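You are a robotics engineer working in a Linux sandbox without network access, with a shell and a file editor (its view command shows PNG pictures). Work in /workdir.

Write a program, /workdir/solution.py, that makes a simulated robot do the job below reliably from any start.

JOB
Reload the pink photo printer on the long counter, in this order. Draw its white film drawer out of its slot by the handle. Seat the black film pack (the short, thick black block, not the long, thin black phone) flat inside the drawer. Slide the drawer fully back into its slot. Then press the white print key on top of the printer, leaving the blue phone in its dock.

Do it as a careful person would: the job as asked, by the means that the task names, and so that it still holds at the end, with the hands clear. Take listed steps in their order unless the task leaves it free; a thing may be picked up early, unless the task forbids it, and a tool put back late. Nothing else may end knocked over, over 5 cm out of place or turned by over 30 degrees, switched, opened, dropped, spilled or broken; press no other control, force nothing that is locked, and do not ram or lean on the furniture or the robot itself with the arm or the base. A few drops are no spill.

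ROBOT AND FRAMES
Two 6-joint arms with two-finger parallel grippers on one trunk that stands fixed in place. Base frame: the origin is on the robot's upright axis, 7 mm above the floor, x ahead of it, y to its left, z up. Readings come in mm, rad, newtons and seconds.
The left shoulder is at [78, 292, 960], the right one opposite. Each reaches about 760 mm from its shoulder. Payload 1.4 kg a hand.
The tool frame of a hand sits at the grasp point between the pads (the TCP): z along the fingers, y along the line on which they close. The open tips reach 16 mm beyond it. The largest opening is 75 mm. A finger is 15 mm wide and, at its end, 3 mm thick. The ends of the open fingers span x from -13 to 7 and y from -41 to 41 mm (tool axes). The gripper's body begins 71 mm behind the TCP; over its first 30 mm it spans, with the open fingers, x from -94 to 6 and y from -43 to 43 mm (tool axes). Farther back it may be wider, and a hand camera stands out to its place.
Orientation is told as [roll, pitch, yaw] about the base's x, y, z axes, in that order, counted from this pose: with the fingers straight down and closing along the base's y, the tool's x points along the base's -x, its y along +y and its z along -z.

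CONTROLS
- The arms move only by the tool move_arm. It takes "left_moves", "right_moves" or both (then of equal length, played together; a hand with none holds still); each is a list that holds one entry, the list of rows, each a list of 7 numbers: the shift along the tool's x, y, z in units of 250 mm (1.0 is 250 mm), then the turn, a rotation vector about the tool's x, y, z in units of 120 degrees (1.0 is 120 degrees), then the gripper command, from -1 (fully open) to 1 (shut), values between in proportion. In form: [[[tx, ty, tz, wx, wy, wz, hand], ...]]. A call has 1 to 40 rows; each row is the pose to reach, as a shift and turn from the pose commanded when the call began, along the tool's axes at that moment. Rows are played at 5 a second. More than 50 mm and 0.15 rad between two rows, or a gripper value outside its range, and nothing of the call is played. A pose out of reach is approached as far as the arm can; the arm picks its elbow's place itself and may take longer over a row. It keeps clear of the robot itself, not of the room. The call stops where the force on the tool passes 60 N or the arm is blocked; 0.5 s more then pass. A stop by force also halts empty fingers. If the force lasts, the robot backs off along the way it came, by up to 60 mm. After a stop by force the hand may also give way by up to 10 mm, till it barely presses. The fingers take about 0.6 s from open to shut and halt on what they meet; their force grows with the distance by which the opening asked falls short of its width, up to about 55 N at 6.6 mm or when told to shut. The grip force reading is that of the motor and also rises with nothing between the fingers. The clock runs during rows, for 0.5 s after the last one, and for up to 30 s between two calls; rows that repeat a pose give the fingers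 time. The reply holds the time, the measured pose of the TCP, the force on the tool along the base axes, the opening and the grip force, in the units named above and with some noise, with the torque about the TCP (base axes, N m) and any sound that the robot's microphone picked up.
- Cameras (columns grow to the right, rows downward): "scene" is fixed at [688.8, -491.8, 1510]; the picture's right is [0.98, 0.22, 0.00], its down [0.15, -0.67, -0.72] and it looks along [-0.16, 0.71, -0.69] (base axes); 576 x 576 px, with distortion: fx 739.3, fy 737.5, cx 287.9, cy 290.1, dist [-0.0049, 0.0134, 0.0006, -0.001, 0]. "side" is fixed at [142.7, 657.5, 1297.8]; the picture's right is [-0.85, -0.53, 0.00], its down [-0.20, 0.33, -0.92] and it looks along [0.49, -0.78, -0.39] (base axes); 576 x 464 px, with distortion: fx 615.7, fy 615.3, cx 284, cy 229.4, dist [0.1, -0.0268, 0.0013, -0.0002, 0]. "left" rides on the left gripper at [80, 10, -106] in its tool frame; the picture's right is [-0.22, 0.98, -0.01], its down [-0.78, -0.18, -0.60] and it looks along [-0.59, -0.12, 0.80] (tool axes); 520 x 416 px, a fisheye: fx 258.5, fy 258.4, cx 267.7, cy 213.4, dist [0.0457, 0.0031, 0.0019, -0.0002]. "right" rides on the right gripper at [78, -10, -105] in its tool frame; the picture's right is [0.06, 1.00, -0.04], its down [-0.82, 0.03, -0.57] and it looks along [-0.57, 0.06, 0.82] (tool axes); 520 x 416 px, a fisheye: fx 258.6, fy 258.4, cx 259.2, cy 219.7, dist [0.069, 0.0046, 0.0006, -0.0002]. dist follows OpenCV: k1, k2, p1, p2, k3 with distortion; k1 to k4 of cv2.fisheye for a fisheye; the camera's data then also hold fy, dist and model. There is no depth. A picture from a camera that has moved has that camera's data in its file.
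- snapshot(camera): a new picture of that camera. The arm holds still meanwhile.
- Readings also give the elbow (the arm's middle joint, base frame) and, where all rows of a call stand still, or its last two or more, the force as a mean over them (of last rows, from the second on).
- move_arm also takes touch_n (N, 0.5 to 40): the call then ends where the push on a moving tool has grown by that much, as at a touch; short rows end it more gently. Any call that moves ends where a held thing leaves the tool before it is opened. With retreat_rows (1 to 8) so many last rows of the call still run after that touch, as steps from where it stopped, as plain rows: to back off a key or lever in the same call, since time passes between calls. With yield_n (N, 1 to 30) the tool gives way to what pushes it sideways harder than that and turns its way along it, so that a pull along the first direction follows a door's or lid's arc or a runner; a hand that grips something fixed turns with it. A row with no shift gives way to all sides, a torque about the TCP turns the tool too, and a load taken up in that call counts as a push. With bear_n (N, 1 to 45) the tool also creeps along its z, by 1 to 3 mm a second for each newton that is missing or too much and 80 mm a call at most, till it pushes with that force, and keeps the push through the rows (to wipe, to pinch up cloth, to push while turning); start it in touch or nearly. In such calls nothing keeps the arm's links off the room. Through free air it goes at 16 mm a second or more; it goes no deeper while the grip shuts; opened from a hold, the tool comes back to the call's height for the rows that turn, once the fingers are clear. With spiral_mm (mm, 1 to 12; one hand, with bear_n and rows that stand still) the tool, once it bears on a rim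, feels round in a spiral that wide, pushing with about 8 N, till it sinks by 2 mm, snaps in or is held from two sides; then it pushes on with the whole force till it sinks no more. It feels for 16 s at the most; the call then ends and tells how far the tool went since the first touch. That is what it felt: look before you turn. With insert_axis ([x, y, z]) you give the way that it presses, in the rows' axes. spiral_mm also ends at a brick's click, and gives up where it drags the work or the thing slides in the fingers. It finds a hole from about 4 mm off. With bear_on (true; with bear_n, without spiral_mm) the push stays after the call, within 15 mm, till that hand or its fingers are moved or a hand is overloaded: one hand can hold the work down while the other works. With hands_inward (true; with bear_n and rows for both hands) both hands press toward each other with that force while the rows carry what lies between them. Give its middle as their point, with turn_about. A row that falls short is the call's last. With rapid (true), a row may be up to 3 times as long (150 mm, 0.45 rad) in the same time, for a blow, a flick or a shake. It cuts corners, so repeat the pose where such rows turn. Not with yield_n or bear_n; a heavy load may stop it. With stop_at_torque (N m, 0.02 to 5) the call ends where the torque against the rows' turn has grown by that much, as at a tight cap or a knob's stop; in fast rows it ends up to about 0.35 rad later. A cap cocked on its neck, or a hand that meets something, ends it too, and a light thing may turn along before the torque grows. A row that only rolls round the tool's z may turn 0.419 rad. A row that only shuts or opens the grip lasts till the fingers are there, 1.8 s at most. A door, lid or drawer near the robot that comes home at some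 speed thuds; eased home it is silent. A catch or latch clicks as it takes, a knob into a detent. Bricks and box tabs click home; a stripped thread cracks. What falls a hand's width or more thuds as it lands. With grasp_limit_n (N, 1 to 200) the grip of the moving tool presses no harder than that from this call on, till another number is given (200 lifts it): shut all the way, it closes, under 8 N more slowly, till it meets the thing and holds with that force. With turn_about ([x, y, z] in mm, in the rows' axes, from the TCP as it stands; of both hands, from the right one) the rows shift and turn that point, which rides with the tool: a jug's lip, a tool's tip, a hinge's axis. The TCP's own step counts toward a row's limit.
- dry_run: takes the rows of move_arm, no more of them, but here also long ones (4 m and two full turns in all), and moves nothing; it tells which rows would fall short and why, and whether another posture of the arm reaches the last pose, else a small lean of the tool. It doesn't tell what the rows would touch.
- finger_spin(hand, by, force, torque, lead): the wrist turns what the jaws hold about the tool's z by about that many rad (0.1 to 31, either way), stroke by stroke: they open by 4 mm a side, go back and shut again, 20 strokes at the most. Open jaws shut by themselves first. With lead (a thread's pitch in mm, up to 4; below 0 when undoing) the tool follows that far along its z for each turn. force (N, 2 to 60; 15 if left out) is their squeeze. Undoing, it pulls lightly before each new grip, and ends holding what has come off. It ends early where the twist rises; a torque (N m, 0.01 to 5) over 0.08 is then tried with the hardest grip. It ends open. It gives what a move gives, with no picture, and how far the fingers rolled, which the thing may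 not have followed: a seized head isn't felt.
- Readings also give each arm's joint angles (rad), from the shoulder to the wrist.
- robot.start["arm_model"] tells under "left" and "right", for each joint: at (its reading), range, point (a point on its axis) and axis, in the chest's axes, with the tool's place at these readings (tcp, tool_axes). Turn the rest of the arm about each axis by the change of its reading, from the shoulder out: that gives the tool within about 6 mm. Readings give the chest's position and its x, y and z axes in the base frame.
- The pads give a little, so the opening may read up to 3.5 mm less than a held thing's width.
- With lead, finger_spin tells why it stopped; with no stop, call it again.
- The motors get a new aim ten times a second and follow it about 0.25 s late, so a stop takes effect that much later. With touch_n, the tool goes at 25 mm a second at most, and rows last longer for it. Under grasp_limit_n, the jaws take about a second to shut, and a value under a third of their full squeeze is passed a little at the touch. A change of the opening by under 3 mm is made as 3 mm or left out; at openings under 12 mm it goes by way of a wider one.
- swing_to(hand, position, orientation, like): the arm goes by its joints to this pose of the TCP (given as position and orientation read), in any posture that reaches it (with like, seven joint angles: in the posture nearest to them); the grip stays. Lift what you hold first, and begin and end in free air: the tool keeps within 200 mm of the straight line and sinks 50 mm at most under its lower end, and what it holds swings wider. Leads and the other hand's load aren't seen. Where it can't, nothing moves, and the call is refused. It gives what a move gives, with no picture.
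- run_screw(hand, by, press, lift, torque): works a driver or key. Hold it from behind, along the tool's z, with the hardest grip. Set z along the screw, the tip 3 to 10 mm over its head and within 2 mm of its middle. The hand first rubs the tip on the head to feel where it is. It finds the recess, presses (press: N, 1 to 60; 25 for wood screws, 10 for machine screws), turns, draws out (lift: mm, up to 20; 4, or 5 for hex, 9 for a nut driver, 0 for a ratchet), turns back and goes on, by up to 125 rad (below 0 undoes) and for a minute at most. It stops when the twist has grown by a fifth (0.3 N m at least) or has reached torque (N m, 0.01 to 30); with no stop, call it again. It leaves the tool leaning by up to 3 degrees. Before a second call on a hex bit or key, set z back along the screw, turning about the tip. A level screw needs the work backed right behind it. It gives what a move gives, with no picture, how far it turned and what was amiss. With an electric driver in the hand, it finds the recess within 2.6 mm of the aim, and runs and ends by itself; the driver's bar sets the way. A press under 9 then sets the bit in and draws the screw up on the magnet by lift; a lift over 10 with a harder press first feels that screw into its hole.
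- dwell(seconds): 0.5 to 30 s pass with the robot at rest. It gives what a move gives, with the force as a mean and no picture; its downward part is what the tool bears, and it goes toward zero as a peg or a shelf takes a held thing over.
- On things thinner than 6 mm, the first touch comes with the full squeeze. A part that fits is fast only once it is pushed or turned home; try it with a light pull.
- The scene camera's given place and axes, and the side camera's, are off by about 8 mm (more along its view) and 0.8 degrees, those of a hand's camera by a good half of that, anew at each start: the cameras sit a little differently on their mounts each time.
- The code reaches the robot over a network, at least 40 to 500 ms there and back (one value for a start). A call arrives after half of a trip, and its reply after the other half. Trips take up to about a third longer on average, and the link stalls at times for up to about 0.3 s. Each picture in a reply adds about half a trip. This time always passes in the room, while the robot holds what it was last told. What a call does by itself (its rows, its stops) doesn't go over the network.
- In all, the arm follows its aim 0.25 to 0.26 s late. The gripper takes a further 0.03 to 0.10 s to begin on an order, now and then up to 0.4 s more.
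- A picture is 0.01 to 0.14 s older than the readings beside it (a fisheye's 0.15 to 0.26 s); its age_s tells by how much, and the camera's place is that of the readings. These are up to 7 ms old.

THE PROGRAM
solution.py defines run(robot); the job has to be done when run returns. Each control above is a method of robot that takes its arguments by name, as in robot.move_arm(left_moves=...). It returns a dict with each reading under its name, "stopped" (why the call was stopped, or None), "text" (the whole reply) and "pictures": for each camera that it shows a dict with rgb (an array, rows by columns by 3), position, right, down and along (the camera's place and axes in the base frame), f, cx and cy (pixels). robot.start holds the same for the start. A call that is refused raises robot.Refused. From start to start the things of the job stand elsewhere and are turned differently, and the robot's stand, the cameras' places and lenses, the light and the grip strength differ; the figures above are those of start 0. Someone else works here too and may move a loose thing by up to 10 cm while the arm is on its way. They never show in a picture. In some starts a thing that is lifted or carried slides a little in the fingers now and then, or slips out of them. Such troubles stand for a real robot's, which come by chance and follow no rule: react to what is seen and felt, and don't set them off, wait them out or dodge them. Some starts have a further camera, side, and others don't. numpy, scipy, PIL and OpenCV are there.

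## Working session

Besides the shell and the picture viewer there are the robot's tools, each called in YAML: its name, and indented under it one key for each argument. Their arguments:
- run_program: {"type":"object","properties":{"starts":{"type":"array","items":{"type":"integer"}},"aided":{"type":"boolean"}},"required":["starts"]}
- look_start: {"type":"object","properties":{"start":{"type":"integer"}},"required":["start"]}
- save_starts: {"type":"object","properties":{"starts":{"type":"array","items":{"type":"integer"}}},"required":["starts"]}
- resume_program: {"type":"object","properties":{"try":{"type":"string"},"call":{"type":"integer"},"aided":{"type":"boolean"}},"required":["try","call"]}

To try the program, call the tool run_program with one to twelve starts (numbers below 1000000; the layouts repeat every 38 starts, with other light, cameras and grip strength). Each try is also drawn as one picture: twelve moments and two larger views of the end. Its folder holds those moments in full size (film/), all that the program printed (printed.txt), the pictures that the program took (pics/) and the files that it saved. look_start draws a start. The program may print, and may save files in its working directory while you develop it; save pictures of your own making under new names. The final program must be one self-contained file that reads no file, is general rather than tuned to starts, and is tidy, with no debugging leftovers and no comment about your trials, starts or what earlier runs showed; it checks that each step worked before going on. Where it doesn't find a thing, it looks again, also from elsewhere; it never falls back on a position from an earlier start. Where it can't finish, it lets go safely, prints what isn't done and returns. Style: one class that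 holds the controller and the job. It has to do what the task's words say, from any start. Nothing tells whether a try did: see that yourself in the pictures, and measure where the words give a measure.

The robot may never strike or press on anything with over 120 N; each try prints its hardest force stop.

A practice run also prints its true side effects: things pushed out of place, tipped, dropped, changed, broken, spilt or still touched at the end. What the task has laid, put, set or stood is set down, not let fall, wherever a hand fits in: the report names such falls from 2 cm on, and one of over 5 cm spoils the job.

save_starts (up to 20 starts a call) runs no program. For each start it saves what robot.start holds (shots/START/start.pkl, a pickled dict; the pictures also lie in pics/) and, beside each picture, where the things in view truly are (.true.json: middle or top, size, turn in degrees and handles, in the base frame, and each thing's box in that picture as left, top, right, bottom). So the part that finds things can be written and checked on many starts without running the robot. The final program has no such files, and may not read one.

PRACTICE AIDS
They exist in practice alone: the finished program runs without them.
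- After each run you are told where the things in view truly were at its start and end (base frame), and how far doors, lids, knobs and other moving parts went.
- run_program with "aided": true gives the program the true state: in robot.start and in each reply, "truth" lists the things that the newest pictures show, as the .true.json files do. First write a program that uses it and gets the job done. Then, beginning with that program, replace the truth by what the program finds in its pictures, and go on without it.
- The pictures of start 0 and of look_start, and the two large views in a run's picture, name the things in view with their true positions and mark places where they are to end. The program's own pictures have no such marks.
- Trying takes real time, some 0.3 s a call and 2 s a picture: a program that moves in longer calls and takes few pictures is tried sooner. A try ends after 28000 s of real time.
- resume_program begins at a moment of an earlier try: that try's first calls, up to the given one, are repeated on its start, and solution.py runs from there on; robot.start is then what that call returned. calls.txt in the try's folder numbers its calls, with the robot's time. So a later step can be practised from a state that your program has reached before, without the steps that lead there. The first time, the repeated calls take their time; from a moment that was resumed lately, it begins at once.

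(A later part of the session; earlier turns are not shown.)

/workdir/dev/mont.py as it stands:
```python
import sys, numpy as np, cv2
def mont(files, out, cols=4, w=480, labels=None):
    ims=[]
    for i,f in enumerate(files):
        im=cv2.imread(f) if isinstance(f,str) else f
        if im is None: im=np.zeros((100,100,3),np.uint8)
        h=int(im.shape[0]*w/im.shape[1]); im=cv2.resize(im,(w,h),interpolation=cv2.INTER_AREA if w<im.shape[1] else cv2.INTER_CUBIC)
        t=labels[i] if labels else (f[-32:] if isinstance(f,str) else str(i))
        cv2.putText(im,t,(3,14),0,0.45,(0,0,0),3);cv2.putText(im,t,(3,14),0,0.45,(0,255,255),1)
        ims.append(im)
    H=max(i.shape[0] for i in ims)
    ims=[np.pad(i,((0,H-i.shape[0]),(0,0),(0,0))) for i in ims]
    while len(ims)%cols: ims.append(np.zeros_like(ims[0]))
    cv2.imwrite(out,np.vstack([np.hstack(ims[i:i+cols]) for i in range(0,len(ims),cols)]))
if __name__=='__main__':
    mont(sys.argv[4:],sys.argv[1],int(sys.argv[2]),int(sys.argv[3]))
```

```bash
cd /workdir && cat src/40_see.py && cat dev/vis.py
```

```text
    # ---------------------------------------------------------------- what is where

    def world(self, name):
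        """A frame's pose in the base frame; a hand's own frame corrects its reading."""
        if name is None:
            return np.eye(4)
        above = self.reading(name) if name in HANDS else self.world(self.parent[name])
        return above @ self.local[name]

    def chain(self, name):
        return [] if name is None else [name] + self.chain(self.parent[name])

    def span(self, name):
        first = 6 * list(self.local).index(name)
        return slice(first, first + 6)

    def doubt(self, name, mm, degrees=0):
        """Widen the uncertainty of a frame, along and about its own axes."""
        sigma = np.r_[np.broadcast_to(mm, 3), np.radians(np.broadcast_to(degrees, 3))]
        self.cov[self.span(name), self.span(name)] += np.diag(sigma ** 2)

    def put(self, name, parent, T, mm, degrees):
        """Hang a frame on a parent anew, at the pose T in the base frame."""
        self.parent[name], self.local[name] = parent, inv(self.world(parent)) @ T
        self.cov = np.pad(self.cov, (0, 6 * len(self.local) - len(self.cov)))
        self.cov[self.span(name)] = self.cov[:, self.span(name)] = 0
        self.doubt(name, mm, degrees)

    def belief(self):
        return dict(self.parent), dict(self.local), self.cov.copy()

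    def believe(self, belief, change=None):
        self.parent, self.local, self.cov = dict(belief[0]), dict(belief[1]), belief[2].copy()
        if change is not None:
            change = change.reshape(-1, 6)
            for name, move, axes in zip(list(self.local), change[:, :3], rot(change[:, 3:])):
                self.local[name] = self.local[name] @ pose(move, axes)

    def start_frames(self):
        self.parent, self.local, self.cov = {}, {}, np.zeros((0, 0))
        self.put("counter", None, shift(z=COUNTER_GUESS), (0, 0, 15), 0)
        for name, parent in (("printer", "counter"), ("drawer", "printer"), ("pack", "counter")):
            self.put(name, parent, shift(z=-1000), 0, 0)
        for hand in HANDS:
            self.put(hand, None, np.eye(4), 4, 3)
        for camera, picture in self.robot.start["pictures"].items():
            axes = np.array([picture[key] for key in ("right", "down", "along")]).T
            place = pose(picture["position"], rot(rotvec(axes)))
            if camera in HANDS:
                self.put(camera + " camera", camera, place, (2.5, 2.5, 5), 0.35)
            else:
                self.put(camera + " camera", None, place, (5, 5, 9), 0.6)

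    def solids(self, camera):
        """The modelled solids: frame, colour and corners in that frame."""
        solids = list(SOLIDS)
        for hand in HANDS:
            half = self.last[hand + "_gripper_width"] / 2
            solids += [(hand, "hull", corners) for corners in HULL]
            for side in (-1, 1):
                solids.append((hand, "hull", (FINGER_ROOT + [0, half, 0]) * [1, side, 1]))
                for pair in zip(FINGER[1:], FINGER):
                    corners = [(xs[i], side * (half + ys[j]), z)
                               for i in (0, 1) for j in (0, 1) for z, xs, ys in pair]
                    solids.append((hand, "finger", np.array(corners, float)))
        return solids

    def outline(self, camera, picture, frames):
        """Points along those edges of the frames' solids that should show in the picture."""
        solids = self.solids(camera)
        to_camera = inv(self.world(camera + " camera"))
        places = {name: to_camera @ self.world(name) for name in {s[0] for s in solids}}
        owner = np.array([s[0] for s in solids] + ["counter", "room"])
        colour = np.array([s[1] for s in solids] + ["wood", "room"])
        own = np.array([s[2] for s in solids])
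        corners = np.array([apply(places[s[0]], s[2]) for s in solids])
        quads = corners[:, FACES]
        normal = unit(np.cross(quads[:, :, 3] - quads[:, :, 0], quads[:, :, 2] - quads[:, :, 1]))
        normal *= np.sign(np.sum(normal * (quads.mean(2) - corners.mean(1)[:, None]), -1))[..., None]
        offset = np.sum(normal * quads.mean(2), -1)
        counter = to_camera @ self.world("counter")
        printer = to_camera @ self.world("printer")

        def cast(rays):
            """The solid that each ray meets first, and at which multiple of its length."""
            slope = normal.astype(np.float32) @ rays.T.astype(np.float32) + 1e-9
            t = offset.astype(np.float32)[..., None] / slope
            enter = np.where(slope < 0, t, -1e9).max(1)
            enter[(enter > np.where(slope > 0, t, 1e9).min(1)) | (enter < 0)] = 1e9
            ground = counter[:3, 2] @ counter[:3, 3] / np.minimum(rays @ counter[:3, 2], -1e-3)
            depth = (rays * ground[:, None] - printer[:3, 3]) @ printer[:3, 0]
            behind = len(solids) + (abs(depth) > COUNTER_REACH)
            return np.where(enter.min(0) < 1e9, enter.argmin(0), behind), enter.min(0)

        chosen = np.flatnonzero(np.isin(owner, frames))
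        ends = unit(corners[chosen][:, EDGES])
        counts = (norm(ends[:, :, 0] - ends[:, :, 1], axis=-1) * picture["f"] / 4).astype(int).ravel()
        line = np.repeat(np.arange(counts.size), counts)
        part = ((np.arange(line.size) - (np.cumsum(counts) - counts)[line] + 0.5) / counts[line])[:, None]
        solid, (a, b) = chosen[line // 12], EDGES[line % 12].T
        along = corners[solid, b] - corners[solid, a]
        points = corners[solid, a] + part * along
        aside = unit(np.cross(along, points)) * norm(points, axis=1)[:, None] * 1.2 / picture["f"]
        pixels = project(picture, points)
        plus, minus = cast(points + aside)[0], cast(points - aside)[0]
        tone = np.log(np.array([COLOURS[name] for name in colour]) + 15.0) @ OPPONENT.T
        mine = np.isin(owner, frames) | (np.arange(len(owner)) >= len(solids))
        keep = (self.in_view(picture, points) & (colour[plus] != colour[minus])
                & ((1 - cast(points)[1]) * norm(points, axis=1) < 0.6)
                & ((plus == solid) | (minus == solid))
                & (colour[plus] != "hull") & (colour[minus] != "hull")
                & (norm(tone[plus] - tone[minus], axis=1) > np.where(mine[plus] & mine[minus], 0.2, 0.5)))
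        edges = {"frame": owner[solid], "point": own[solid, a] + part * (own[solid, b] - own[solid, a]),
                 "normal": unit(project(picture, points + aside) - pixels),
                 "contrast": tone[plus] - tone[minus], "line": line}
        edges.update(solid=solid, a=a, b=b, part=part, plus=colour[plus], minus=colour[minus])  #DEV
        return {key: value[keep] for key, value in edges.items()}

    @staticmethod
    def in_view(picture, points):
        pixels = project(picture, points)
        size = np.array(picture["rgb"].shape[1::-1])
        return np.all((pixels > 4) & (pixels < size - 5), -1) & (unit(points)[..., 2] > 0.55)

    def motion(self, camera, picture, edges):
        """The edge points' pixels, and how these move with each frame's shift and turn."""
        view = self.world(camera + " camera")
        seen = np.zeros((len(edges["point"]), 3))
        moves = np.zeros((len(seen), len(self.cov), 3))
        for frame in set(edges["frame"]):
            rows = edges["frame"] == frame
            points = apply(self.world(frame), edges["point"][rows])
            seen[rows] = apply(inv(view), points)
            for sign, chain in ((1, self.chain(frame)), (-1, self.chain(camera + " camera"))):
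                for name in chain:
                    T = self.world(name)
                    swing = np.cross(T[:3, :3].T, points[:, None] - T[:3, 3])
                    both = np.concatenate([T[:3, :3].T + 0 * swing, swing], 1)
                    moves[rows, self.span(name)] += sign * both @ view[:3, :3]
        pixels = project(picture, seen)
        slope = (project(picture, seen[:, None] + 0.01 * np.eye(3)) - pixels[:, None]) / 0.01
        return pixels, np.swapaxes(moves @ slope, 1, 2)

    @staticmethod
    def agreement(picture, blur, edges, pixels, raw=False):
        """How much of each edge's expected contrast shows at pixels[:, edge]; 1 is all of it."""
        if ("steps", blur) not in picture:
            rgb = picture["rgb"].astype(np.float32)
            level = cv2.GaussianBlur(rgb, (0, 0), 7) + 15
            smooth = cv2.GaussianBlur(rgb, (0, 0), blur) * np.float32(2.5 * np.hypot(blur, 1.1))
            picture["steps", blur] = [np.gradient(smooth, axis=axis) / level @ OPPONENT.T for axis in (1, 0)]
        step = sum(sample(image, pixels) * edges["normal"][:, [i]].astype(np.float32)
                   for i, image in enumerate(picture["steps", blur]))
        if raw: return step  #DEV
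        # Shading can weaken or reverse a small step in brightness, but hardly one in hue.
        bright, hue = edges["contrast"][:, 0], edges["contrast"][:, 1:]
        light = step[..., 0] * np.sign(bright)
        light = np.maximum(light, -light * np.interp(abs(bright), (0.3, 1.0), (0.4, -0.6)))
        tint = np.sum(step[..., 1:] * hue / np.maximum(norm(hue, axis=1), 0.2)[:, None], -1)
        stray = np.sqrt(np.maximum(np.sum(step[..., 1:] ** 2, -1) - tint ** 2, 0))
        return np.maximum(light + 1.5 * tint - 0.7 * stray, 0) / (0.35 + 0.6 * norm(edges["contrast"], axis=1))

    def support(self, picture, blur, edges, pixels):
        return np.minimum(self.agreement(picture, blur, edges, pixels) / 0.5, 1).mean(-1)

    def guesses(self, picture, edges, pixels, moves):
        """A few distinct likely corrections, in units of the uncertainty, by a random search."""
        some = np.linspace(0, len(pixels) - 1, min(len(pixels), 140)).astype(int)
        edges = {key: value[some] for key, value in edges.items()}
        pixels, moves = pixels[some], moves[some].reshape(2 * len(some), -1)
        _, reach, ways = np.linalg.svd(moves / np.sqrt(len(some)), full_matrices=False)
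        ways, reach = ways[reach > 0.4], reach[reach > 0.4]
        if not len(reach):
            return [np.zeros(moves.shape[1])]
        count = int(np.clip(60 * np.prod(np.maximum(reach / 2.5, 1)), 300, 6000))
        tries = self.random.normal(size=(count, len(reach))) * self.random.uniform(0.5, 1.8, (count, 1))
        for blur, scatter in ((3, 3.0), (3, 2.0), (1.6, 1.2), (1.6, 0.8), (1.6, None)):
            moved = pixels + (tries @ (ways @ moves.T)).reshape(len(tries), -1, 2)
            score = self.support(picture, blur, edges, moved) - 0.004 * np.sum(tries ** 2, 1)
            tries = tries[np.argsort(-score)]
            if scatter:
                noise = self.random.normal(size=(12, 40, len(reach))) * np.minimum(scatter / reach, 0.6)
                tries = np.r_[tries[:40], (tries[:40] + noise).reshape(-1, len(reach))]
        best = [tries[0]]
        for other in tries[:120]:
            if len(best) < 3 and all(norm((other - one) * reach) > 4 for one in best):
                best.append(other)
        return [one @ ways for one in best]

    def refine(self, camera, picture, frames, prior, root, z):
        """Gauss-Newton fit of the outline to the nearest edges; returns its merit, support, belief."""
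        information, support = np.eye(len(z)), 0
        for slack in (2.5, 1.5, 1.0):
            self.believe(prior, root @ z)
            edges = self.outline(camera, picture, frames)
            if len(edges["line"]) < 12:
                return -1, 0, prior
            pixels, moves = self.motion(camera, picture, edges)
            A = np.einsum("ni,nik->nk", edges["normal"], moves) @ root
            s = np.arange(-7, 7.01, 0.5)[:, None]
            r = self.agreement(picture, 0.8, edges, pixels + s[..., None] * edges["normal"])
            bend = np.minimum(r[:-2] + r[2:] - 2 * r[1:-1], -1e-6)
            peak = (r[1:-1] > r[:-2]) & (r[1:-1] >= r[2:])
            where = s[1:-1] + 0.25 * np.clip((r[:-2] - r[2:]) / bend, -1, 1) + A @ z
            strength = peak * np.minimum(r[1:-1] / 0.5, 1) ** 2
            # Points of one edge share their errors, so a long edge counts for little more than a short one.
            trust = 1 / (0.8 ** 2 + 0.45 ** 2 * np.bincount(edges["line"])[edges["line"]])
            for _ in range(6):
                weight = strength * np.exp(-0.5 * ((where - A @ z) / slack) ** 2)
                support = np.sqrt(weight.max(0)).mean()
                weight *= trust / (weight.sum(0) + 0.15)
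                information = np.eye(len(z)) + A.T @ (weight.sum(0)[:, None] * A)
                z = np.linalg.solve(information, A.T @ (weight * where).sum(0))
        self.believe(prior, root @ z)
        self.cov = root @ np.linalg.solve(information, root.T)
        self.dev.append(dict(edges=edges, A=A, z=z, w=weight.sum(0), res=(weight * where).sum(0) / (weight.sum(0) + 1e-9) - A @ z, merit=support - 0.004 * z @ z, support=support, trust=trust))  #DEV
        return support - 0.004 * z @ z, support, self.belief()

    def fit(self, camera, picture, frames, least=0.5):
        """Correct the belief by the frames' outline; returns the fit's merit, 0 if it is poor."""
        self.dev = []  #DEV
        prior = self.belief()
        edges = self.outline(camera, picture, frames)
        if len(edges["line"]) < 12:
            return 0
        variance, ways = np.linalg.eigh(self.cov)
        root = ways[:, variance > 1e-10] * np.sqrt(variance[variance > 1e-10])
        pixels, moves = self.motion(camera, picture, edges)
        fits = [self.refine(camera, picture, frames, prior, root, z)
                for z in self.guesses(picture, edges, pixels, moves @ root)]
        merit, support, belief = max(fits, key=lambda fit: fit[0])
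        self.believe(belief if merit >= least else prior)
        self.dev.sort(key=lambda d: -d["merit"])  #DEV
        return merit if merit >= least else 0

import sys,os; sys.path.insert(0,'/workdir/dev')
os.environ['OPENBLAS_NUM_THREADS']='1'
import pickle,json,glob,time
from mont import mont
src=''.join(open(f'/workdir/src/{f}').read() for f in ('00_head.py','10_model.py'))+'''
COUNTER_GUESS=800
COUNTER_REACH=360
class V:
    def __init__(self,start):
        class R: pass
        self.robot=R();self.robot.start=start;self.last=dict(start);self.random=np.random.default_rng(0);self.start_frames()
    def reading(self,h): return pose(self.last[h+'_position'],Rotation.from_euler('xyz',self.last[h+'_orientation']).as_matrix())@lean(0,0)
'''+open('/workdir/src/40_see.py').read()
exec(src)
np.set_printoptions(precision=1,suppress=True,linewidth=220)
def truth(ts,T=None):
    T={} if T is None else T
    for t in ts or []:
        if 'top' not in t: T[t['name']]=t
    return T
def tprinter(T):
    d=T['film drawer'];R=rot([0,0,np.arctan2(-d['axis'][1],-d['axis'][0])])
    return pose((np.array(d['centre'])+R@[-54.5+d['now'],0,-17]+np.array(d['handles'][0])+R@[20+d['now'],0,-24])/2,R),d['now']
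def tpack(T):
    t=T['film pack'];return shift(*t['centre'])@turn(z=(t['yaw']+180)%180-90)
def shot(i):
    st=pickle.load(open(f'/workdir/shots/{i}/start.pkl','rb'))
    return st,truth(json.load(open(f'/workdir/shots/{i}/pics/000_scene.true.json'))['things'])
def overlay(v,cam,pic,groups,S=3,crop=True):
    im=cv2.resize(pic['rgb'][...,::-1],None,fx=S,fy=S,interpolation=cv2.INTER_CUBIC);al=[]
    for fr,col in zip(groups,[(0,255,0),(0,255,255),(255,255,0)]):
        e=v.outline(cam,pic,fr)
        if not len(e['line']):continue
        px=v.motion(cam,pic,e)[0];al.append(px);ag=v.agreement(pic,.8,e,px[None])[0]
        for p,a in zip(px,ag): cv2.circle(im,tuple(np.round(((p+.5)*S-.5)*16).astype(int)),20,col if a>.25 else (0,0,255),-1,cv2.LINE_AA,4)
    if crop and al:
        a=np.vstack(al)*S;c=(a.min(0)+a.max(0))/2;h=max((a.max(0)-a.min(0))/[1.25,1])/2+25;h=np.array([h*1.25,h])
        lo=np.maximum(c-h,0).astype(int);hi=(c+h).astype(int);im=im[lo[1]:hi[1],lo[0]:hi[0]]
        H=int(im.shape[1]/1.25)
        im=np.pad(im,((0,max(0,H-im.shape[0])),(0,max(0,int(im.shape[0]*1.25)-im.shape[1])),(0,0)))
    return im
```

```bash
cd /workdir && cat dev/mot.py dev/aided1.py
```

```text
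import pickle, re
import cv2
import numpy as np
from scipy.spatial.transform import Rotation
np.set_printoptions(precision=1,suppress=True,linewidth=200)
HANDS = ("left", "right")
DOWN = np.diag([-1.0, 1.0, -1.0, 1.0])
JOINTS = [0, 1, 3, 4, 5, 6]
FRICTION = np.array([0.004, 0.014, 0.010, 0.009, 0.005, 0.007])
STIFFNESS = np.array([80.0, 80.0, 80.0, 10.0, 10.0, 10.0])

def rot(v): return Rotation.from_rotvec(v).as_matrix()
def rotvec(R): return Rotation.from_matrix(R).as_rotvec()
def unit(v): return v / (np.linalg.norm(v, axis=-1, keepdims=True) + 1e-12)
def pose(p=(0,0,0), R=np.eye(3)):
    T=np.eye(4);T[:3,:3]=R;T[:3,3]=p;return T
def shift(x=0,y=0,z=0): return pose((x,y,z))
def turn(x=0,y=0,z=0): return pose(R=rot(np.radians([x,y,z])))
inv=np.linalg.inv
def apply(T,P): return np.asarray(P)@T[:3,:3].T+T[:3,3]
def blend(A,B,s):
    T=np.tile(np.eye(4),(len(s),1,1))
    T[:,:3,3]=A[:3,3]+np.outer(s,B[:3,3]-A[:3,3])
    T[:,:3,:3]=A[:3,:3]@rot(np.outer(s,rotvec(A[:3,:3].T@B[:3,:3])))
    return T
def tool(yaw,tilt,roll=0): return turn(z=yaw)@turn(y=-tilt)@DOWN@turn(z=roll)

class X:
    def __init__(s,robot):
        s.robot=robot;st=robot.start;s.last=dict(st);s.log=[('start',{},st,'')];s.T={};s.note(st)
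        chest=pose(st['chest position'],np.array(st['chest axes']).T)
        s.arm={}
        for h in HANDS:
            m={k:np.array(v,float) for k,v in st['arm_model'][h].items()}
            lim=m['range'][JOINTS]+[0.04,-0.04];lim[2,0]=0.36
            s.arm[h]=dict(at=m['at'][JOINTS],lim=lim,point=apply(chest,m['point'][JOINTS]),axis=unit(m['axis'][JOINTS]@chest[:3,:3].T),tool=chest@pose(m['tcp'],rot(rotvec(m['tool_axes'].T))))
        s.cmd={h:s.read(h) for h in HANDS};s.width={h:75. for h in HANDS};s.qc={h:s.joints(h) for h in HANDS};s.tag=''
    def note(s,r):
        for t in r.get('truth',[]) or []:
            if 'top' not in t: s.T[t['name']]=t
    def call(s,n,**k):
        r=getattr(s.robot,n)(**k);s.log.append((n,k,r,s.tag));s.note(r)
        ex=[l for l in r['text'].split('\n') if not re.match(r'(time_s|left_|right_|chest|taken|left joints|right joints)',l)]
        if ex: print('   !!',ex)
        if 'time_s' in r: s.last.update(r)
        return r
    def read(s,h): return pose(s.last[h+'_position'],Rotation.from_euler('xyz',s.last[h+'_orientation']).as_matrix())@DOWN
    def joints(s,h): return s.ik(h,s.read(h)[None],np.array(s.last[h+'_joint angles'])[JOINTS],3,False)[0][0]
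    def fk(s,h,q):
        a=s.arm[h];T=np.tile(np.eye(4),(len(q),1,1));axes=[];points=[]
        for i in range(6):
            axes.append(T[:,:3,:3]@a['axis'][i]);points.append(T[:,:3,:3]@a['point'][i]+T[:,:3,3])
            S=np.tile(np.eye(4),(len(q),1,1));S[:,:3,:3]=rot(np.outer(q[:,i]-a['at'][i],a['axis'][i]));S[:,:3,3]=a['point'][i]-S[:,:3,:3]@a['point'][i]
            T=T@S
        T=T@a['tool'];axes=np.stack(axes,1);points=np.stack(points,1)
        return T,np.concatenate([np.cross(axes,T[:,None,:3,3]-points),axes],2).transpose(0,2,1)
    def ik(s,h,G,q0=None,n=30,clip=True):
        q=np.zeros((len(G),6))+(np.array([.4,.9,1.1,.6,1.57,0]) if q0 is None else q0);W=np.array([1,1,1,150,150,150.]);lim=s.arm[h]['lim']
        for i in range(n+1):
            T,J=s.fk(h,q);e=np.c_[G[:,:3,3]-T[:,:3,3],rotvec(G[:,:3,:3]@T[:,:3,:3].transpose(0,2,1))]*W;miss=np.linalg.norm(e,axis=1)
            if i==n or miss.max()<.01: break
            J=J*W[:,None];Jt=J.transpose(0,2,1)
            d=np.linalg.solve(Jt@J+np.eye(6)*(1+30*miss)[:,None,None],Jt@e[...,None])[...,0]
            q=q+np.clip(d,-.5,.5)
            if clip:q=np.clip(q,lim[:,0],lim[:,1])
        return q,miss
    def play(s,h,qs,hold=0,**k):
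        P=s.fk(h,np.array(list(qs)+[qs[-1]]*hold))[0]
        for i in range(0,len(P),40):
            D=inv(s.cmd[h])@P[i:i+40]
            rows=np.c_[D[:,:3,3]/250,rotvec(D[:,:3,:3])/np.radians(120),np.full(len(D),1-2*s.width[h]/75)]
            r=s.call('move_arm',**{h+'_moves':[rows.tolist()]},**k);s.cmd[h]=P[i:i+40][-1]
        s.qc[h]=qs[-1]
        return r
    def show(s,h,G,what):
        M=s.read(h);r=s.last
        print(len(s.log)-1,s.tag,what,h[0],G[:3,3],'err',M[:3,3]-G[:3,3],np.degrees(rotvec(M[:3,:3]@G[:3,:3].T)),'lag',np.round(1000*(s.qc[h]-s.joints(h))).astype(int),'F',r[h+'_ft_force'],'w',r[h+'_gripper_width'],'q4',r[h+'_joint angles'][3],'sl',s.T['film drawer']['now'])
    def move(s,h,G,step=25,force=(0,0,0),**k):
        A=s.read(h);D=inv(A)@G;q0=s.joints(h)
        n=int(np.ceil(max(np.linalg.norm(D[:3,3])/step,np.linalg.norm(rotvec(D[:3,:3]))/.08,2)))
        u=np.arange(1,n+1)/n;u=u*u*(3-2*u)
        q,miss=s.ik(h,blend(A,G,u),q0)
        if miss.max()>1: print('   miss',miss.max(),miss[-1])
        lag=np.clip(s.qc[h]-q0,-1.6*FRICTION,1.6*FRICTION);out=[]
        J=s.fk(h,q)[1]
        for a,d,j in zip(q,np.diff(np.r_[[q0],q],axis=0),J):
            lag=lag+(np.sign(d)*FRICTION-lag)*np.minimum(1,abs(d)/.006);out.append(a+lag+np.array(force)@j[:3]/1000/STIFFNESS)
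        s.play(h,out,**k);s.show(h,G,'move')
    def settle(s,h,G,tol=1.5,n=6):
        for i in range(n):
            if np.linalg.norm(s.read(h)[:3,3]-G[:3,3])<tol: break
            q0=s.joints(h);e=s.ik(h,G[None],q0)[0][0]-q0
            s.play(h,[s.qc[h]+e]*2);s.show(h,G,'  set')
    def go(s,h,G,**k): s.move(h,G,**k);s.settle(h,G)
    def grip(s,h,w,**k):
        s.width[h]=w;s.play(h,[s.qc[h]],**k);s.show(h,s.read(h),'grip')
    def snap(s,*cs):
        for c in cs: s.call('snapshot',camera=c)
    def save(s): pickle.dump(s.log,open('log.pkl','wb'))
    def printer(s):
        d=s.T['film drawer'];R=rot([0,0,np.arctan2(-d['axis'][1],-d['axis'][0])])
        return pose((np.array(d['centre'])+R@[-54+d['now'],0,-17]+np.array(d['handles'][0])+R@[20+d['now'],0,-24])/2,R)
    def pack(s):
        t=s.T['film pack'];y=(t['yaw']+180)%180-90
        return shift(*t['centre'])@turn(z=y)
import pickle, re
import cv2
import numpy as np
from scipy.spatial.transform import Rotation
np.set_printoptions(precision=1,suppress=True,linewidth=200)
HANDS = ("left", "right")
DOWN = np.diag([-1.0, 1.0, -1.0, 1.0])
JOINTS = [0, 1, 3, 4, 5, 6]
FRICTION = np.array([0.004, 0.014, 0.010, 0.009, 0.005, 0.007])
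STIFFNESS = np.array([80.0, 80.0, 80.0, 10.0, 10.0, 10.0])

def rot(v): return Rotation.from_rotvec(v).as_matrix()
def rotvec(R): return Rotation.from_matrix(R).as_rotvec()
def unit(v): return v / (np.linalg.norm(v, axis=-1, keepdims=True) + 1e-12)
def pose(p=(0,0,0), R=np.eye(3)):
    T=np.eye(4);T[:3,:3]=R;T[:3,3]=p;return T
def shift(x=0,y=0,z=0): return pose((x,y,z))
def turn(x=0,y=0,z=0): return pose(R=rot(np.radians([x,y,z])))
inv=np.linalg.inv
def apply(T,P): return np.asarray(P)@T[:3,:3].T+T[:3,3]
def blend(A,B,s):
    T=np.tile(np.eye(4),(len(s),1,1))
    T[:,:3,3]=A[:3,3]+np.outer(s,B[:3,3]-A[:3,3])
    T[:,:3,:3]=A[:3,:3]@rot(np.outer(s,rotvec(A[:3,:3].T@B[:3,:3])))
    return T
def tool(yaw,tilt,roll=0): return turn(z=yaw)@turn(y=-tilt)@DOWN@turn(z=roll)

class X:
    def __init__(s,robot):
        s.robot=robot;st=robot.start;s.last=dict(st);s.log=[('start',{},st,'')];s.T={};s.note(st)
        chest=pose(st['chest position'],np.array(st['chest axes']).T)
        s.arm={}
        for h in HANDS:
            m={k:np.array(v,float) for k,v in st['arm_model'][h].items()}
            lim=m['range'][JOINTS]+[0.04,-0.04];lim[2,0]=0.36
            s.arm[h]=dict(at=m['at'][JOINTS],lim=lim,point=apply(chest,m['point'][JOINTS]),axis=unit(m['axis'][JOINTS]@chest[:3,:3].T),tool=chest@pose(m['tcp'],rot(rotvec(m['tool_axes'].T))))
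        s.cmd={h:s.read(h) for h in HANDS};s.width={h:75. for h in HANDS};s.qc={h:s.joints(h) for h in HANDS};s.tag=''
    def note(s,r):
        for t in r.get('truth',[]) or []:
            if 'top' not in t: s.T[t['name']]=t
    def call(s,n,**k):
        r=getattr(s.robot,n)(**k);s.log.append((n,k,r,s.tag));s.note(r)
        ex=[l for l in r['text'].split('\n') if not re.match(r'(time_s|left_|right_|chest|taken|left joints|right joints)',l)]
        if ex: print('   !!',ex)
        if 'time_s' in r: s.last.update(r)
        return r
    def read(s,h): return pose(s.last[h+'_position'],Rotation.from_euler('xyz',s.last[h+'_orientation']).as_matrix())@DOWN
    def joints(s,h): return s.ik(h,s.read(h)[None],np.array(s.last[h+'_joint angles'])[JOINTS],3,False)[0][0]
    def fk(s,h,q):
        a=s.arm[h];T=np.tile(np.eye(4),(len(q),1,1));axes=[];points=[]
        for i in range(6):
            axes.append(T[:,:3,:3]@a['axis'][i]);points.append(T[:,:3,:3]@a['point'][i]+T[:,:3,3])
            S=np.tile(np.eye(4),(len(q),1,1));S[:,:3,:3]=rot(np.outer(q[:,i]-a['at'][i],a['axis'][i]));S[:,:3,3]=a['point'][i]-S[:,:3,:3]@a['point'][i]
            T=T@S
        T=T@a['tool'];axes=np.stack(axes,1);points=np.stack(points,1)
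        return T,np.concatenate([np.cross(axes,T[:,None,:3,3]-points),axes],2).transpose(0,2,1)
    def ik(s,h,G,q0=None,n=30,clip=True):
        q=np.zeros((len(G),6))+(np.array([.4,.9,1.1,.6,1.57,0]) if q0 is None else q0);W=np.array([1,1,1,150,150,150.]);lim=s.arm[h]['lim']
        for i in range(n+1):
            T,J=s.fk(h,q);e=np.c_[G[:,:3,3]-T[:,:3,3],rotvec(G[:,:3,:3]@T[:,:3,:3].transpose(0,2,1))]*W;miss=np.linalg.norm(e,axis=1)
            if i==n or miss.max()<.01: break
            J=J*W[:,None];Jt=J.transpose(0,2,1)
            d=np.linalg.solve(Jt@J+np.eye(6)*(1+30*miss)[:,None,None],Jt@e[...,None])[...,0]
            q=q+np.clip(d,-.5,.5)
            if clip:q=np.clip(q,lim[:,0],lim[:,1])
        return q,miss
    def play(s,h,qs,hold=0,**k):
        P=s.fk(h,np.array(list(qs)+[qs[-1]]*hold))[0]
        for i in range(0,len(P),40):
            D=inv(s.cmd[h])@P[i:i+40]
            rows=np.c_[D[:,:3,3]/250,rotvec(D[:,:3,:3])/np.radians(120),np.full(len(D),1-2*s.width[h]/75)]
            r=s.call('move_arm',**{h+'_moves':[rows.tolist()]},**k);s.cmd[h]=P[i:i+40][-1]
        s.qc[h]=qs[-1]
        return r
    def show(s,h,G,what):
        M=s.read(h);r=s.last
        print(len(s.log)-1,s.tag,what,h[0],G[:3,3],'err',M[:3,3]-G[:3,3],np.degrees(rotvec(M[:3,:3]@G[:3,:3].T)),'lag',np.round(1000*(s.qc[h]-s.joints(h))).astype(int),'F',r[h+'_ft_force'],'w',r[h+'_gripper_width'],'q4',r[h+'_joint angles'][3],'sl',s.T['film drawer']['now'])
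    def move(s,h,G,step=25,force=(0,0,0),**k):
        A=s.read(h);D=inv(A)@G;q0=s.joints(h)
        n=int(np.ceil(max(np.linalg.norm(D[:3,3])/step,np.linalg.norm(rotvec(D[:3,:3]))/.08,2)))
        u=np.arange(1,n+1)/n;u=u*u*(3-2*u)
        q,miss=s.ik(h,blend(A,G,u),q0)
        if miss.max()>1: print('   miss',miss.max(),miss[-1])
        lag=np.clip(s.qc[h]-q0,-1.6*FRICTION,1.6*FRICTION);out=[]
        J=s.fk(h,q)[1]
        for a,d,j in zip(q,np.diff(np.r_[[q0],q],axis=0),J):
            lag=lag+(np.sign(d)*FRICTION-lag)*np.minimum(1,abs(d)/.006);out.append(a+lag+np.array(force)@j[:3]/1000/STIFFNESS)
        s.play(h,out,**k);s.show(h,G,'move')
    def settle(s,h,G,tol=1.5,n=6):
        for i in range(n):
            if np.linalg.norm(s.read(h)[:3,3]-G[:3,3])<tol: break
            q0=s.joints(h);e=s.ik(h,G[None],q0)[0][0]-q0
            s.play(h,[s.qc[h]+e]*2);s.show(h,G,'  set')
    def go(s,h,G,**k): s.move(h,G,**k);s.settle(h,G)
    def grip(s,h,w,**k):
        s.width[h]=w;s.play(h,[s.qc[h]],**k);s.show(h,s.read(h),'grip')
    def snap(s,*cs):
        for c in cs: s.call('snapshot',camera=c)
    def save(s): pickle.dump(s.log,open('log.pkl','wb'))
    def printer(s):
        d=s.T['film drawer'];R=rot([0,0,np.arctan2(-d['axis'][1],-d['axis'][0])])
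        return pose((np.array(d['centre'])+R@[-54+d['now'],0,-17]+np.array(d['handles'][0])+R@[20+d['now'],0,-24])/2,R)
    def pack(s):
        t=s.T['film pack'];y=(t['yaw']+180)%180-90
        return shift(*t['centre'])@turn(z=y)
def handle_pose(x,h,P,slide):
    sg=1 if h=='left' else -1
    for tilt in range(35,70,2):
        G=shift(-20,0,24)@turn(y=-tilt)@DOWN@turn(z=90*sg)@turn(y=-12)@shift(z=-7)
        q,m=x.ik(h,(P@shift(5)@G)[None])
        if m[0]<.5 and q[0,2]>.6: break
    print('handle tilt',tilt)
    return P@shift(-slide)@G
def run(robot):
    x=X(robot)
    try:
        P=x.printer();h='left' if P[1,3]>0 else 'right';o='left' if h=='right' else 'right';sg=1 if h=='left' else -1
        park={a:shift(440,200*b,1010)@tool(-15*b,12) for a,b in zip(HANDS,(1,-1))}
        x.tag='survey'
        for a in HANDS: x.move(a,park[a]);x.snap(a)
        x.snap('scene')
        M=x.read(o);x.call('swing_to',hand=o,position=x.last[o+'_position'],orientation=x.last[o+'_orientation'],like=x.last[o+'_joint angles']);x.cmd[o]=M;x.qc[o]=x.ik(o,M[None],x.qc[o])[0][0];x.show(o,M,'swing')
        x.move(o,shift(380,-380*sg,1000)@tool(25*sg,10))
        x.tag='handle';G=handle_pose(x,h,P,0);x.width[h]=24
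        x.move(h,shift(z=30)@G@shift(z=-60));x.snap(h)
        x.go(h,G@shift(z=-22));x.snap(h)
        x.go(h,G,step=8);x.grip(h,0);x.snap(h)
        x.tag='pull';x.move(h,P@shift(-111)@inv(P)@x.read(h),step=8,force=(-2,0,0));x.snap(h)
        x.grip(h,22);x.move(h,x.read(h)@shift(z=-30),step=8);x.snap(h);P=x.printer();sl=x.T['film drawer']['now']
        x.move(h,shift(z=70)@x.read(h))
        x.tag='pick';K=x.pack();S=P@shift(57-sl,0,22)
        for tilt in range(25,60):
            g=shift(-22,0,-9+16*np.cos(np.radians(tilt))+7*np.sin(np.radians(tilt))+2)@tool(0,tilt)
            q,m=x.ik(h,np.array([shift(z=40)@S@g,shift(z=40)@K@g]))
            if m.max()<.5 and q[:,2].min()>.5:break
        print('tilt',tilt,q)
        x.width[h]=75;x.move(h,K@shift(-30,0,70)@g);x.snap(h)
        x.go(h,shift(z=28)@K@g);x.snap(h)
        x.go(h,K@g,step=8);x.snap(h,'side');x.grip(h,0,grasp_limit_n=30);x.grip(h,0,hold=3)
        x.tag='held';x.move(h,shift(z=55)@K@g,step=10);x.snap(h);print(x.T['film pack'])
        x.go(h,shift(z=40)@S@g,step=15);x.snap(h,o,'scene');print(x.T['film pack'],S[:3,3])
        d=S[:3,3]-x.T['film pack']['centre'];G=shift(*d)@x.read(h)
        x.go(h,shift(z=30)@G);x.go(h,shift(z=12)@G,step=5);x.snap(h);print(x.T['film pack'])
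        x.move(h,G,step=4);x.snap(h,'side');print(x.T['film pack'])
        x.tag='placed';x.grip(h,72);x.move(h,shift(z=35)@x.read(h),step=6);x.snap(h);print(x.T['film pack'])
        x.move(h,shift(-50,0,40)@x.read(h));x.snap(h,'scene');P=x.printer();sl=x.T['film drawer']['now']
        x.tag='close';G=handle_pose(x,h,P,sl);x.width[h]=24
        x.move(h,shift(z=50)@G@shift(z=-40));x.snap(h)
        x.go(h,G@shift(z=-22));x.snap(h)
        x.go(h,G,step=8);x.grip(h,0);M=x.read(h)
        for d in (sl-8,sl-2,sl+2):
            x.move(h,P@shift(d)@inv(P)@M,step=8,force=(2,0,0));x.snap(h);print(x.T['film drawer']['now'],x.printer()[:3,3])
        x.grip(h,22);x.move(h,x.read(h)@shift(z=-40),step=8);x.width[h]=0
        x.move(h,shift(z=70)@x.read(h)@shift(z=-10));x.snap(h);P=x.printer()
        x.tag='key'
        for tilt in range(40,85):
            G=P@shift(31,-46,66)@inv(pose(R=P[:3,:3]))@tool(-20*sg,tilt,90*sg)@shift(z=-15)
            q,m=x.ik(h,(shift(z=15)@G)[None])
            if m[0]<.5 and q[0,2]>.5: break
        print('key tilt',tilt)
        x.move(h,shift(-25,0,35)@G);x.snap(h);x.go(h,shift(z=12)@G);x.snap(h)
        x.move(h,G,step=3)
        for f in (1,2,3,4.5,6):
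            x.move(h,G,force=(0,0,-f));x.snap(h);print(x.T['photo printer print key']['now'])
        x.snap('side');x.move(h,G,force=(0,0,-3));x.move(h,G);x.move(h,shift(-10,0,30)@G);x.snap(h)
        x.tag='end';x.move(h,park[h]);x.snap(h,'scene')
    finally:
        x.save()
```

```bash
cd /workdir && cat dev/cal.py dev/calp.py dev/calf.py dev/mont.py
```

```text
from vis import *
import vis
def bundle(jobs,th,sig,build,iters=6):
    th0=dict(th);names=[k for k in th if sig.get(k,3)>0]
    for it in range(iters):
        H=np.diag([1/sig.get(k,3)**2 for k in names]);g=H@np.array([th0[k]-th[k] for k in names]);ms=[];out=[]
        for mk in jobs:
            build(th);v,cam,pic,fr=mk();m=v.fit(cam,pic,fr,.4);ms.append(m)
            for k in [k for k in pic if isinstance(k,tuple)]: del pic[k]
            if not m: continue
            out.append((v,cam,pic,fr,m))
            d=v.dev[0];e=d['edges'];view=inv(v.world(cam+' camera'));W={f:view@v.world(f) for f in fr};Wm=np.array([W[f] for f in e['frame']])
            def pix(t):
                build(t);own=np.array([s[2] for s in v.solids(cam)]);p=own[e['solid'],e['a']]*(1-e['part'])+own[e['solid'],e['b']]*e['part']
                return np.sum(project(pic,np.einsum('nij,nj->ni',Wm[:,:3,:3],p)+Wm[:,:3,3])*e['normal'],1)
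            p0=pix(th);B=np.array([(pix({**th,k:th[k]+.05})-p0)/.05 for k in names]).T
            A,w,r=d['A'],d['w'],d['res']
            AA=np.eye(A.shape[1])+A.T@(w[:,None]*A);AB=A.T@(w[:,None]*B);ga=A.T@(w*r)-d['z']
            H=H+B.T@(w[:,None]*B)-AB.T@np.linalg.solve(AA,AB);g=g+B.T@(w*r)-AB.T@np.linalg.solve(AA,ga)
        dx=np.linalg.solve(H,g)
        for k,x in zip(names,dx): th[k]+=x
        print(it,'merit mean %.3f'%np.mean(ms),np.round(np.sort(ms)[:6]*100))
    sd=np.sqrt(np.diag(inv(H)))
    print(', '.join(f'{k}={th[k]:.1f}({s:.1f})' for k,s in zip(names,sd)));build(th)
    return out
from cal import *
import vis
def build(t):
    g=type('g',(),t)
    vis.SOLIDS[:]=[
    ("printer", "pink", box((g.x0, g.x1), (-g.w, g.w), (g.sz1, g.top))),
    ("printer", "pink", box((g.x0, g.x1), (g.sw, g.w), (g.z0, g.sz1))),
    ("printer", "pink", box((g.x0, g.x1), (-g.w, -g.sw), (g.z0, g.sz1))),
    ("printer", "pink", box((g.x0, g.x1), (-g.sw, g.sw), (g.z0, 9))),
    ("printer", "black", box((g.gx, 190), (-g.sw, g.sw), (g.rim, g.sz1))),
    ("printer", "white", box((g.dx0, g.dx1), (g.dy0, g.dy1), (g.top, g.dz))),
    ("printer", "blue", box((g.px0, g.px1), (g.py0, g.py1), (g.top, g.pz))),
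    ("printer", "screen", box((g.cx0, g.cx1), (g.cy0, g.cy1), (g.pz, g.pz+.2))),
    ("printer", "white", box((g.kx0, g.kx1), (g.ky0, g.ky1), (g.top, g.kz))),
    ("printer", "grey", box((g.tx0, g.tx1), (g.ty, -g.w), (g.tz0, g.tz))),
    ("printer", "grey", box((g.x0-.2, g.x0), (g.ly0, g.ly1), (g.lz0, g.lz1))),
    ("drawer", "white", box((g.f, 4), (-g.dw, g.dw), (g.bot, g.rim))),
    ("drawer", "white", box((4, 115), (45, g.dw), (g.bot, g.rim))),
    ("drawer", "white", box((4, 115), (-g.dw, -45), (g.bot, g.rim))),
    ("drawer", "white", box((112, 115), (-45, 45), (g.bot, g.rim))),
    ("drawer", "white", box((4, 112), (-45, 45), (g.bot, 13))),
    ("drawer", "white", box((g.hx-g.hr, g.hx+g.hr), (-g.hl, g.hl), (g.hz-g.hr, g.hz+g.hr))),
    ("drawer", "white", box((g.hx+1, g.f), (g.hy-g.hr, g.hy+g.hr), (g.hz-g.hr, g.hz+g.hr))),
    ("drawer", "white", box((g.hx+1, g.f), (-g.hy-g.hr, -g.hy+g.hr), (g.hz-g.hr, g.hz+g.hr))),
    ("pack", "black", box((-46, 46), (-32, 32), (-9, 9)))]
th=dict(x0=0,x1=200,w=70,sz1=41,top=62,sw=51,z0=0,gx=2,rim=35,dx0=33,dx1=189,dy0=-17,dy1=63,dz=65,px0=37,px1=185,py0=-13,py1=59,pz=71,cx0=41,cx1=181,cy0=-10,cy1=56,kx0=24,kx1=38,ky0=-58,ky1=-34,kz=66,tx0=95,tx1=168,ty=-145,tz0=0,tz=28,ly0=-24,ly1=24,lz0=45,lz1=56,f=0,dw=48,bot=10,hx=-20,hr=3.3,hl=31,hy=30,hz=24)
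sig=dict(x0=.05,x1=.3,w=.1,z0=.3,hx=.5,hz=.5,pz=.5)
def items(runs,shots,every=1):
    for i in shots:
        st,T=shot(i)
        for c in ('scene','side'): yield st,st,dict(T),c,st['pictures'][c],f's{i}'
    for f in runs:
        L=pickle.load(open(f'/workdir/runs/{f}/log.pkl','rb'));st=L[0][2];last=dict(st);T=truth(st['truth'])
        for j,e in enumerate(L[1:]):
            r=e[2];truth(r.get('truth'),T)
            if 'time_s' in r: last={**last,**r}
            if len(e)>3 and e[3]=='key' and j>97: continue
            for c,p in r['pictures'].items(): yield st,last,dict(T),c,p,f'{f[4:]}:{j+1}'
def maker(st,last,T,c,p,name,fr=('printer','drawer')):
    def mk():
        v=V(st);v.last=last;P,s=tprinter(T);v.name=name
        v.put('counter',None,shift(z=P[2,3]),0,0);v.put('printer','counter',P,(.5,.5,0),(0,0,.3));v.put('drawer','printer',P@shift(-s),(.1,0,0),0)
        v.put('pack','counter',tpack(T),(.5,.5,0),(0,0,.5))
        return v,c,p,list(fr)
    return mk
if __name__=='__main__':
    jobs=[maker(*a) for a in items(['002_start9','003_start9','003_start2','005_start14','006_start1','006_start16','006_start17'],list(range(20)))]
    out=bundle(jobs,th,sig,build,4)
    S={}
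    for v,c,p,f,m in out:
        e=v.outline(c,p,f);px=v.motion(c,p,e)[0];st=v.agreement(p,.8,e,px[None],True)[0];ag=v.agreement(p,.8,e,px[None])[0]
        for k in [k for k in p if isinstance(k,tuple)]: del p[k]
        for a,b,x,d,g in zip(e['plus'],e['minus'],st,e['contrast'],ag):
            sg=1 if d[0]>0 else -1;S.setdefault((a,b)[::sg],[]).append(np.r_[sg*x,sg*d,g>.3])
    np.set_printoptions(precision=2)
    for k,x in sorted(S.items(),key=lambda k:-len(k[1]))[:24]:
        x=np.array(x);print('%s/%s'%k,len(x),'obs',np.median(x[:,:3],0),'sd',x[:,:3].std(0),'exp',x[0,3:6],'ok %.2f'%x[:,6].mean())
    out=[o for o in out if o[1] in HANDS];out.sort(key=lambda o:o[4]);out=out[:3]+out[8::13][:6]
    mont([overlay(v,c,p,[f]) for v,c,p,f,m in out],'/workdir/view/a.png',3,600,['%s %.2f'%(o[0].name,o[4]) for o in out])
from cal import *
def build(t):
    vis.FINGER[:]=[(z,(t[f'xa{i}'],t[f'xb{i}']),(t[f'ya{i}'],t[f'yb{i}'])) for i,z in enumerate((t['z0'],4,-8,-25,-45))]
th=dict(z0=16.);sig=dict(z0=.3)
for i,(a,b,c,d) in enumerate([(-1,6,0,2.2),(-10,7,0,4.5),(-20,7,0,8),(-34,7,1,15),(-53,7,3,22)]):
    th.update({f'xa{i}':a,f'xb{i}':b,f'ya{i}':c,f'yb{i}':d});sig.update({f'xa{i}':3,f'xb{i}':.5,f'ya{i}':.1 if i==0 else 2})
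jobs=[]
for i in list(range(20))+list(range(38,58)):
    st,T=shot(i)
    for h in HANDS:
        def mk(st=st,h=h): return V(st),h,st['pictures'][h],[h]
        jobs.append(mk)
out=bundle(jobs,th,sig,build)
D=[];M=[]
for v,cam,pic,fr,m in out:
    v0=V(v.robot.start);d=inv(v0.local[cam+' camera'])@v.local[cam+' camera'];D.append(np.r_[d[:3,3],np.degrees(rotvec(d[:3,:3]))]);M.append(abs(v.local[cam+' camera'][:3,3]))
np.set_printoptions(precision=2)
print(np.mean(D,0),np.std(D,0),np.abs(D).max(0),np.mean(M,0),np.std(M,0))
out.sort(key=lambda o:o[4]);out=out[:4]+out[30:32]
mont([overlay(v,c,p,[f]) for v,c,p,f,m in out],'/workdir/view/a.png',3,560,['%.2f'%o[4] for o in out])
import sys, numpy as np, cv2
def mont(files, out, cols=4, w=480, labels=None):
    ims=[]
    for i,f in enumerate(files):
        im=cv2.imread(f) if isinstance(f,str) else f
        if im is None: im=np.zeros((100,100,3),np.uint8)
        h=int(im.shape[0]*w/im.shape[1]); im=cv2.resize(im,(w,h),interpolation=cv2.INTER_AREA if w<im.shape[1] else cv2.INTER_CUBIC)
        t=labels[i] if labels else (f[-32:] if isinstance(f,str) else str(i))
        cv2.putText(im,t,(3,14),0,0.45,(0,0,0),3);cv2.putText(im,t,(3,14),0,0.45,(0,255,255),1)
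        ims.append(im)
    H=max(i.shape[0] for i in ims)
    ims=[np.pad(i,((0,H-i.shape[0]),(0,0),(0,0))) for i in ims]
    while len(ims)%cols: ims.append(np.zeros_like(ims[0]))
    cv2.imwrite(out,np.vstack([np.hstack(ims[i:i+cols]) for i in range(0,len(ims),cols)]))
if __name__=='__main__':
    mont(sys.argv[4:],sys.argv[1],int(sys.argv[2]),int(sys.argv[3]))
```

View /workdir/runs/005_start14/film.png

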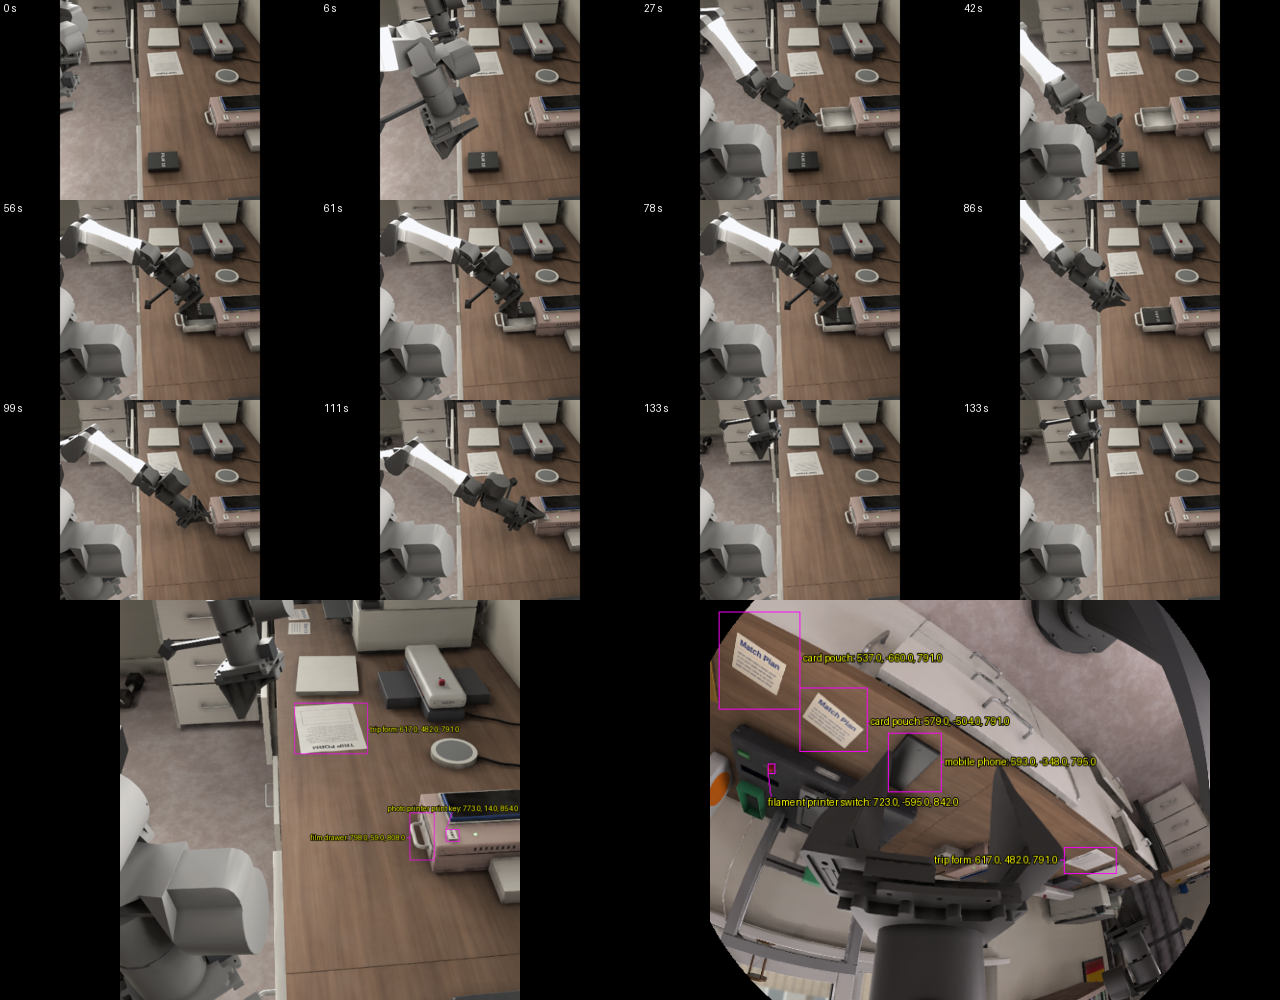

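```bash
cd /workdir && ls runs/005_start14/pics | grep png | tr '\n' ' ' && python3 dev/mont.py view/a.png 6 320 $(ls runs/005_start14/pics/*left.png | head -30)
```

```text
000_left.png 000_right.png 000_scene.png 000_side.png 002_left.png 005_right.png 006_scene.png 011_left.png 017_left.png 021_left.png 024_left.png 027_left.png 031_left.png 037_left.png 041_left.png 042_side.png 047_left.png 054_left.png 055_right.png 057_scene.png 069_left.png 071_left.png 072_side.png 076_left.png 078_left.png 079_scene.png 081_left.png 084_left.png 089_left.png 091_left.png 093_left.png 098_left.png 101_left.png 110_left.png 113_left.png 116_left.png 118_left.png 120_left.png 122_left.png 123_side.png 128_left.png 131_left.png 132_scene.png 
```

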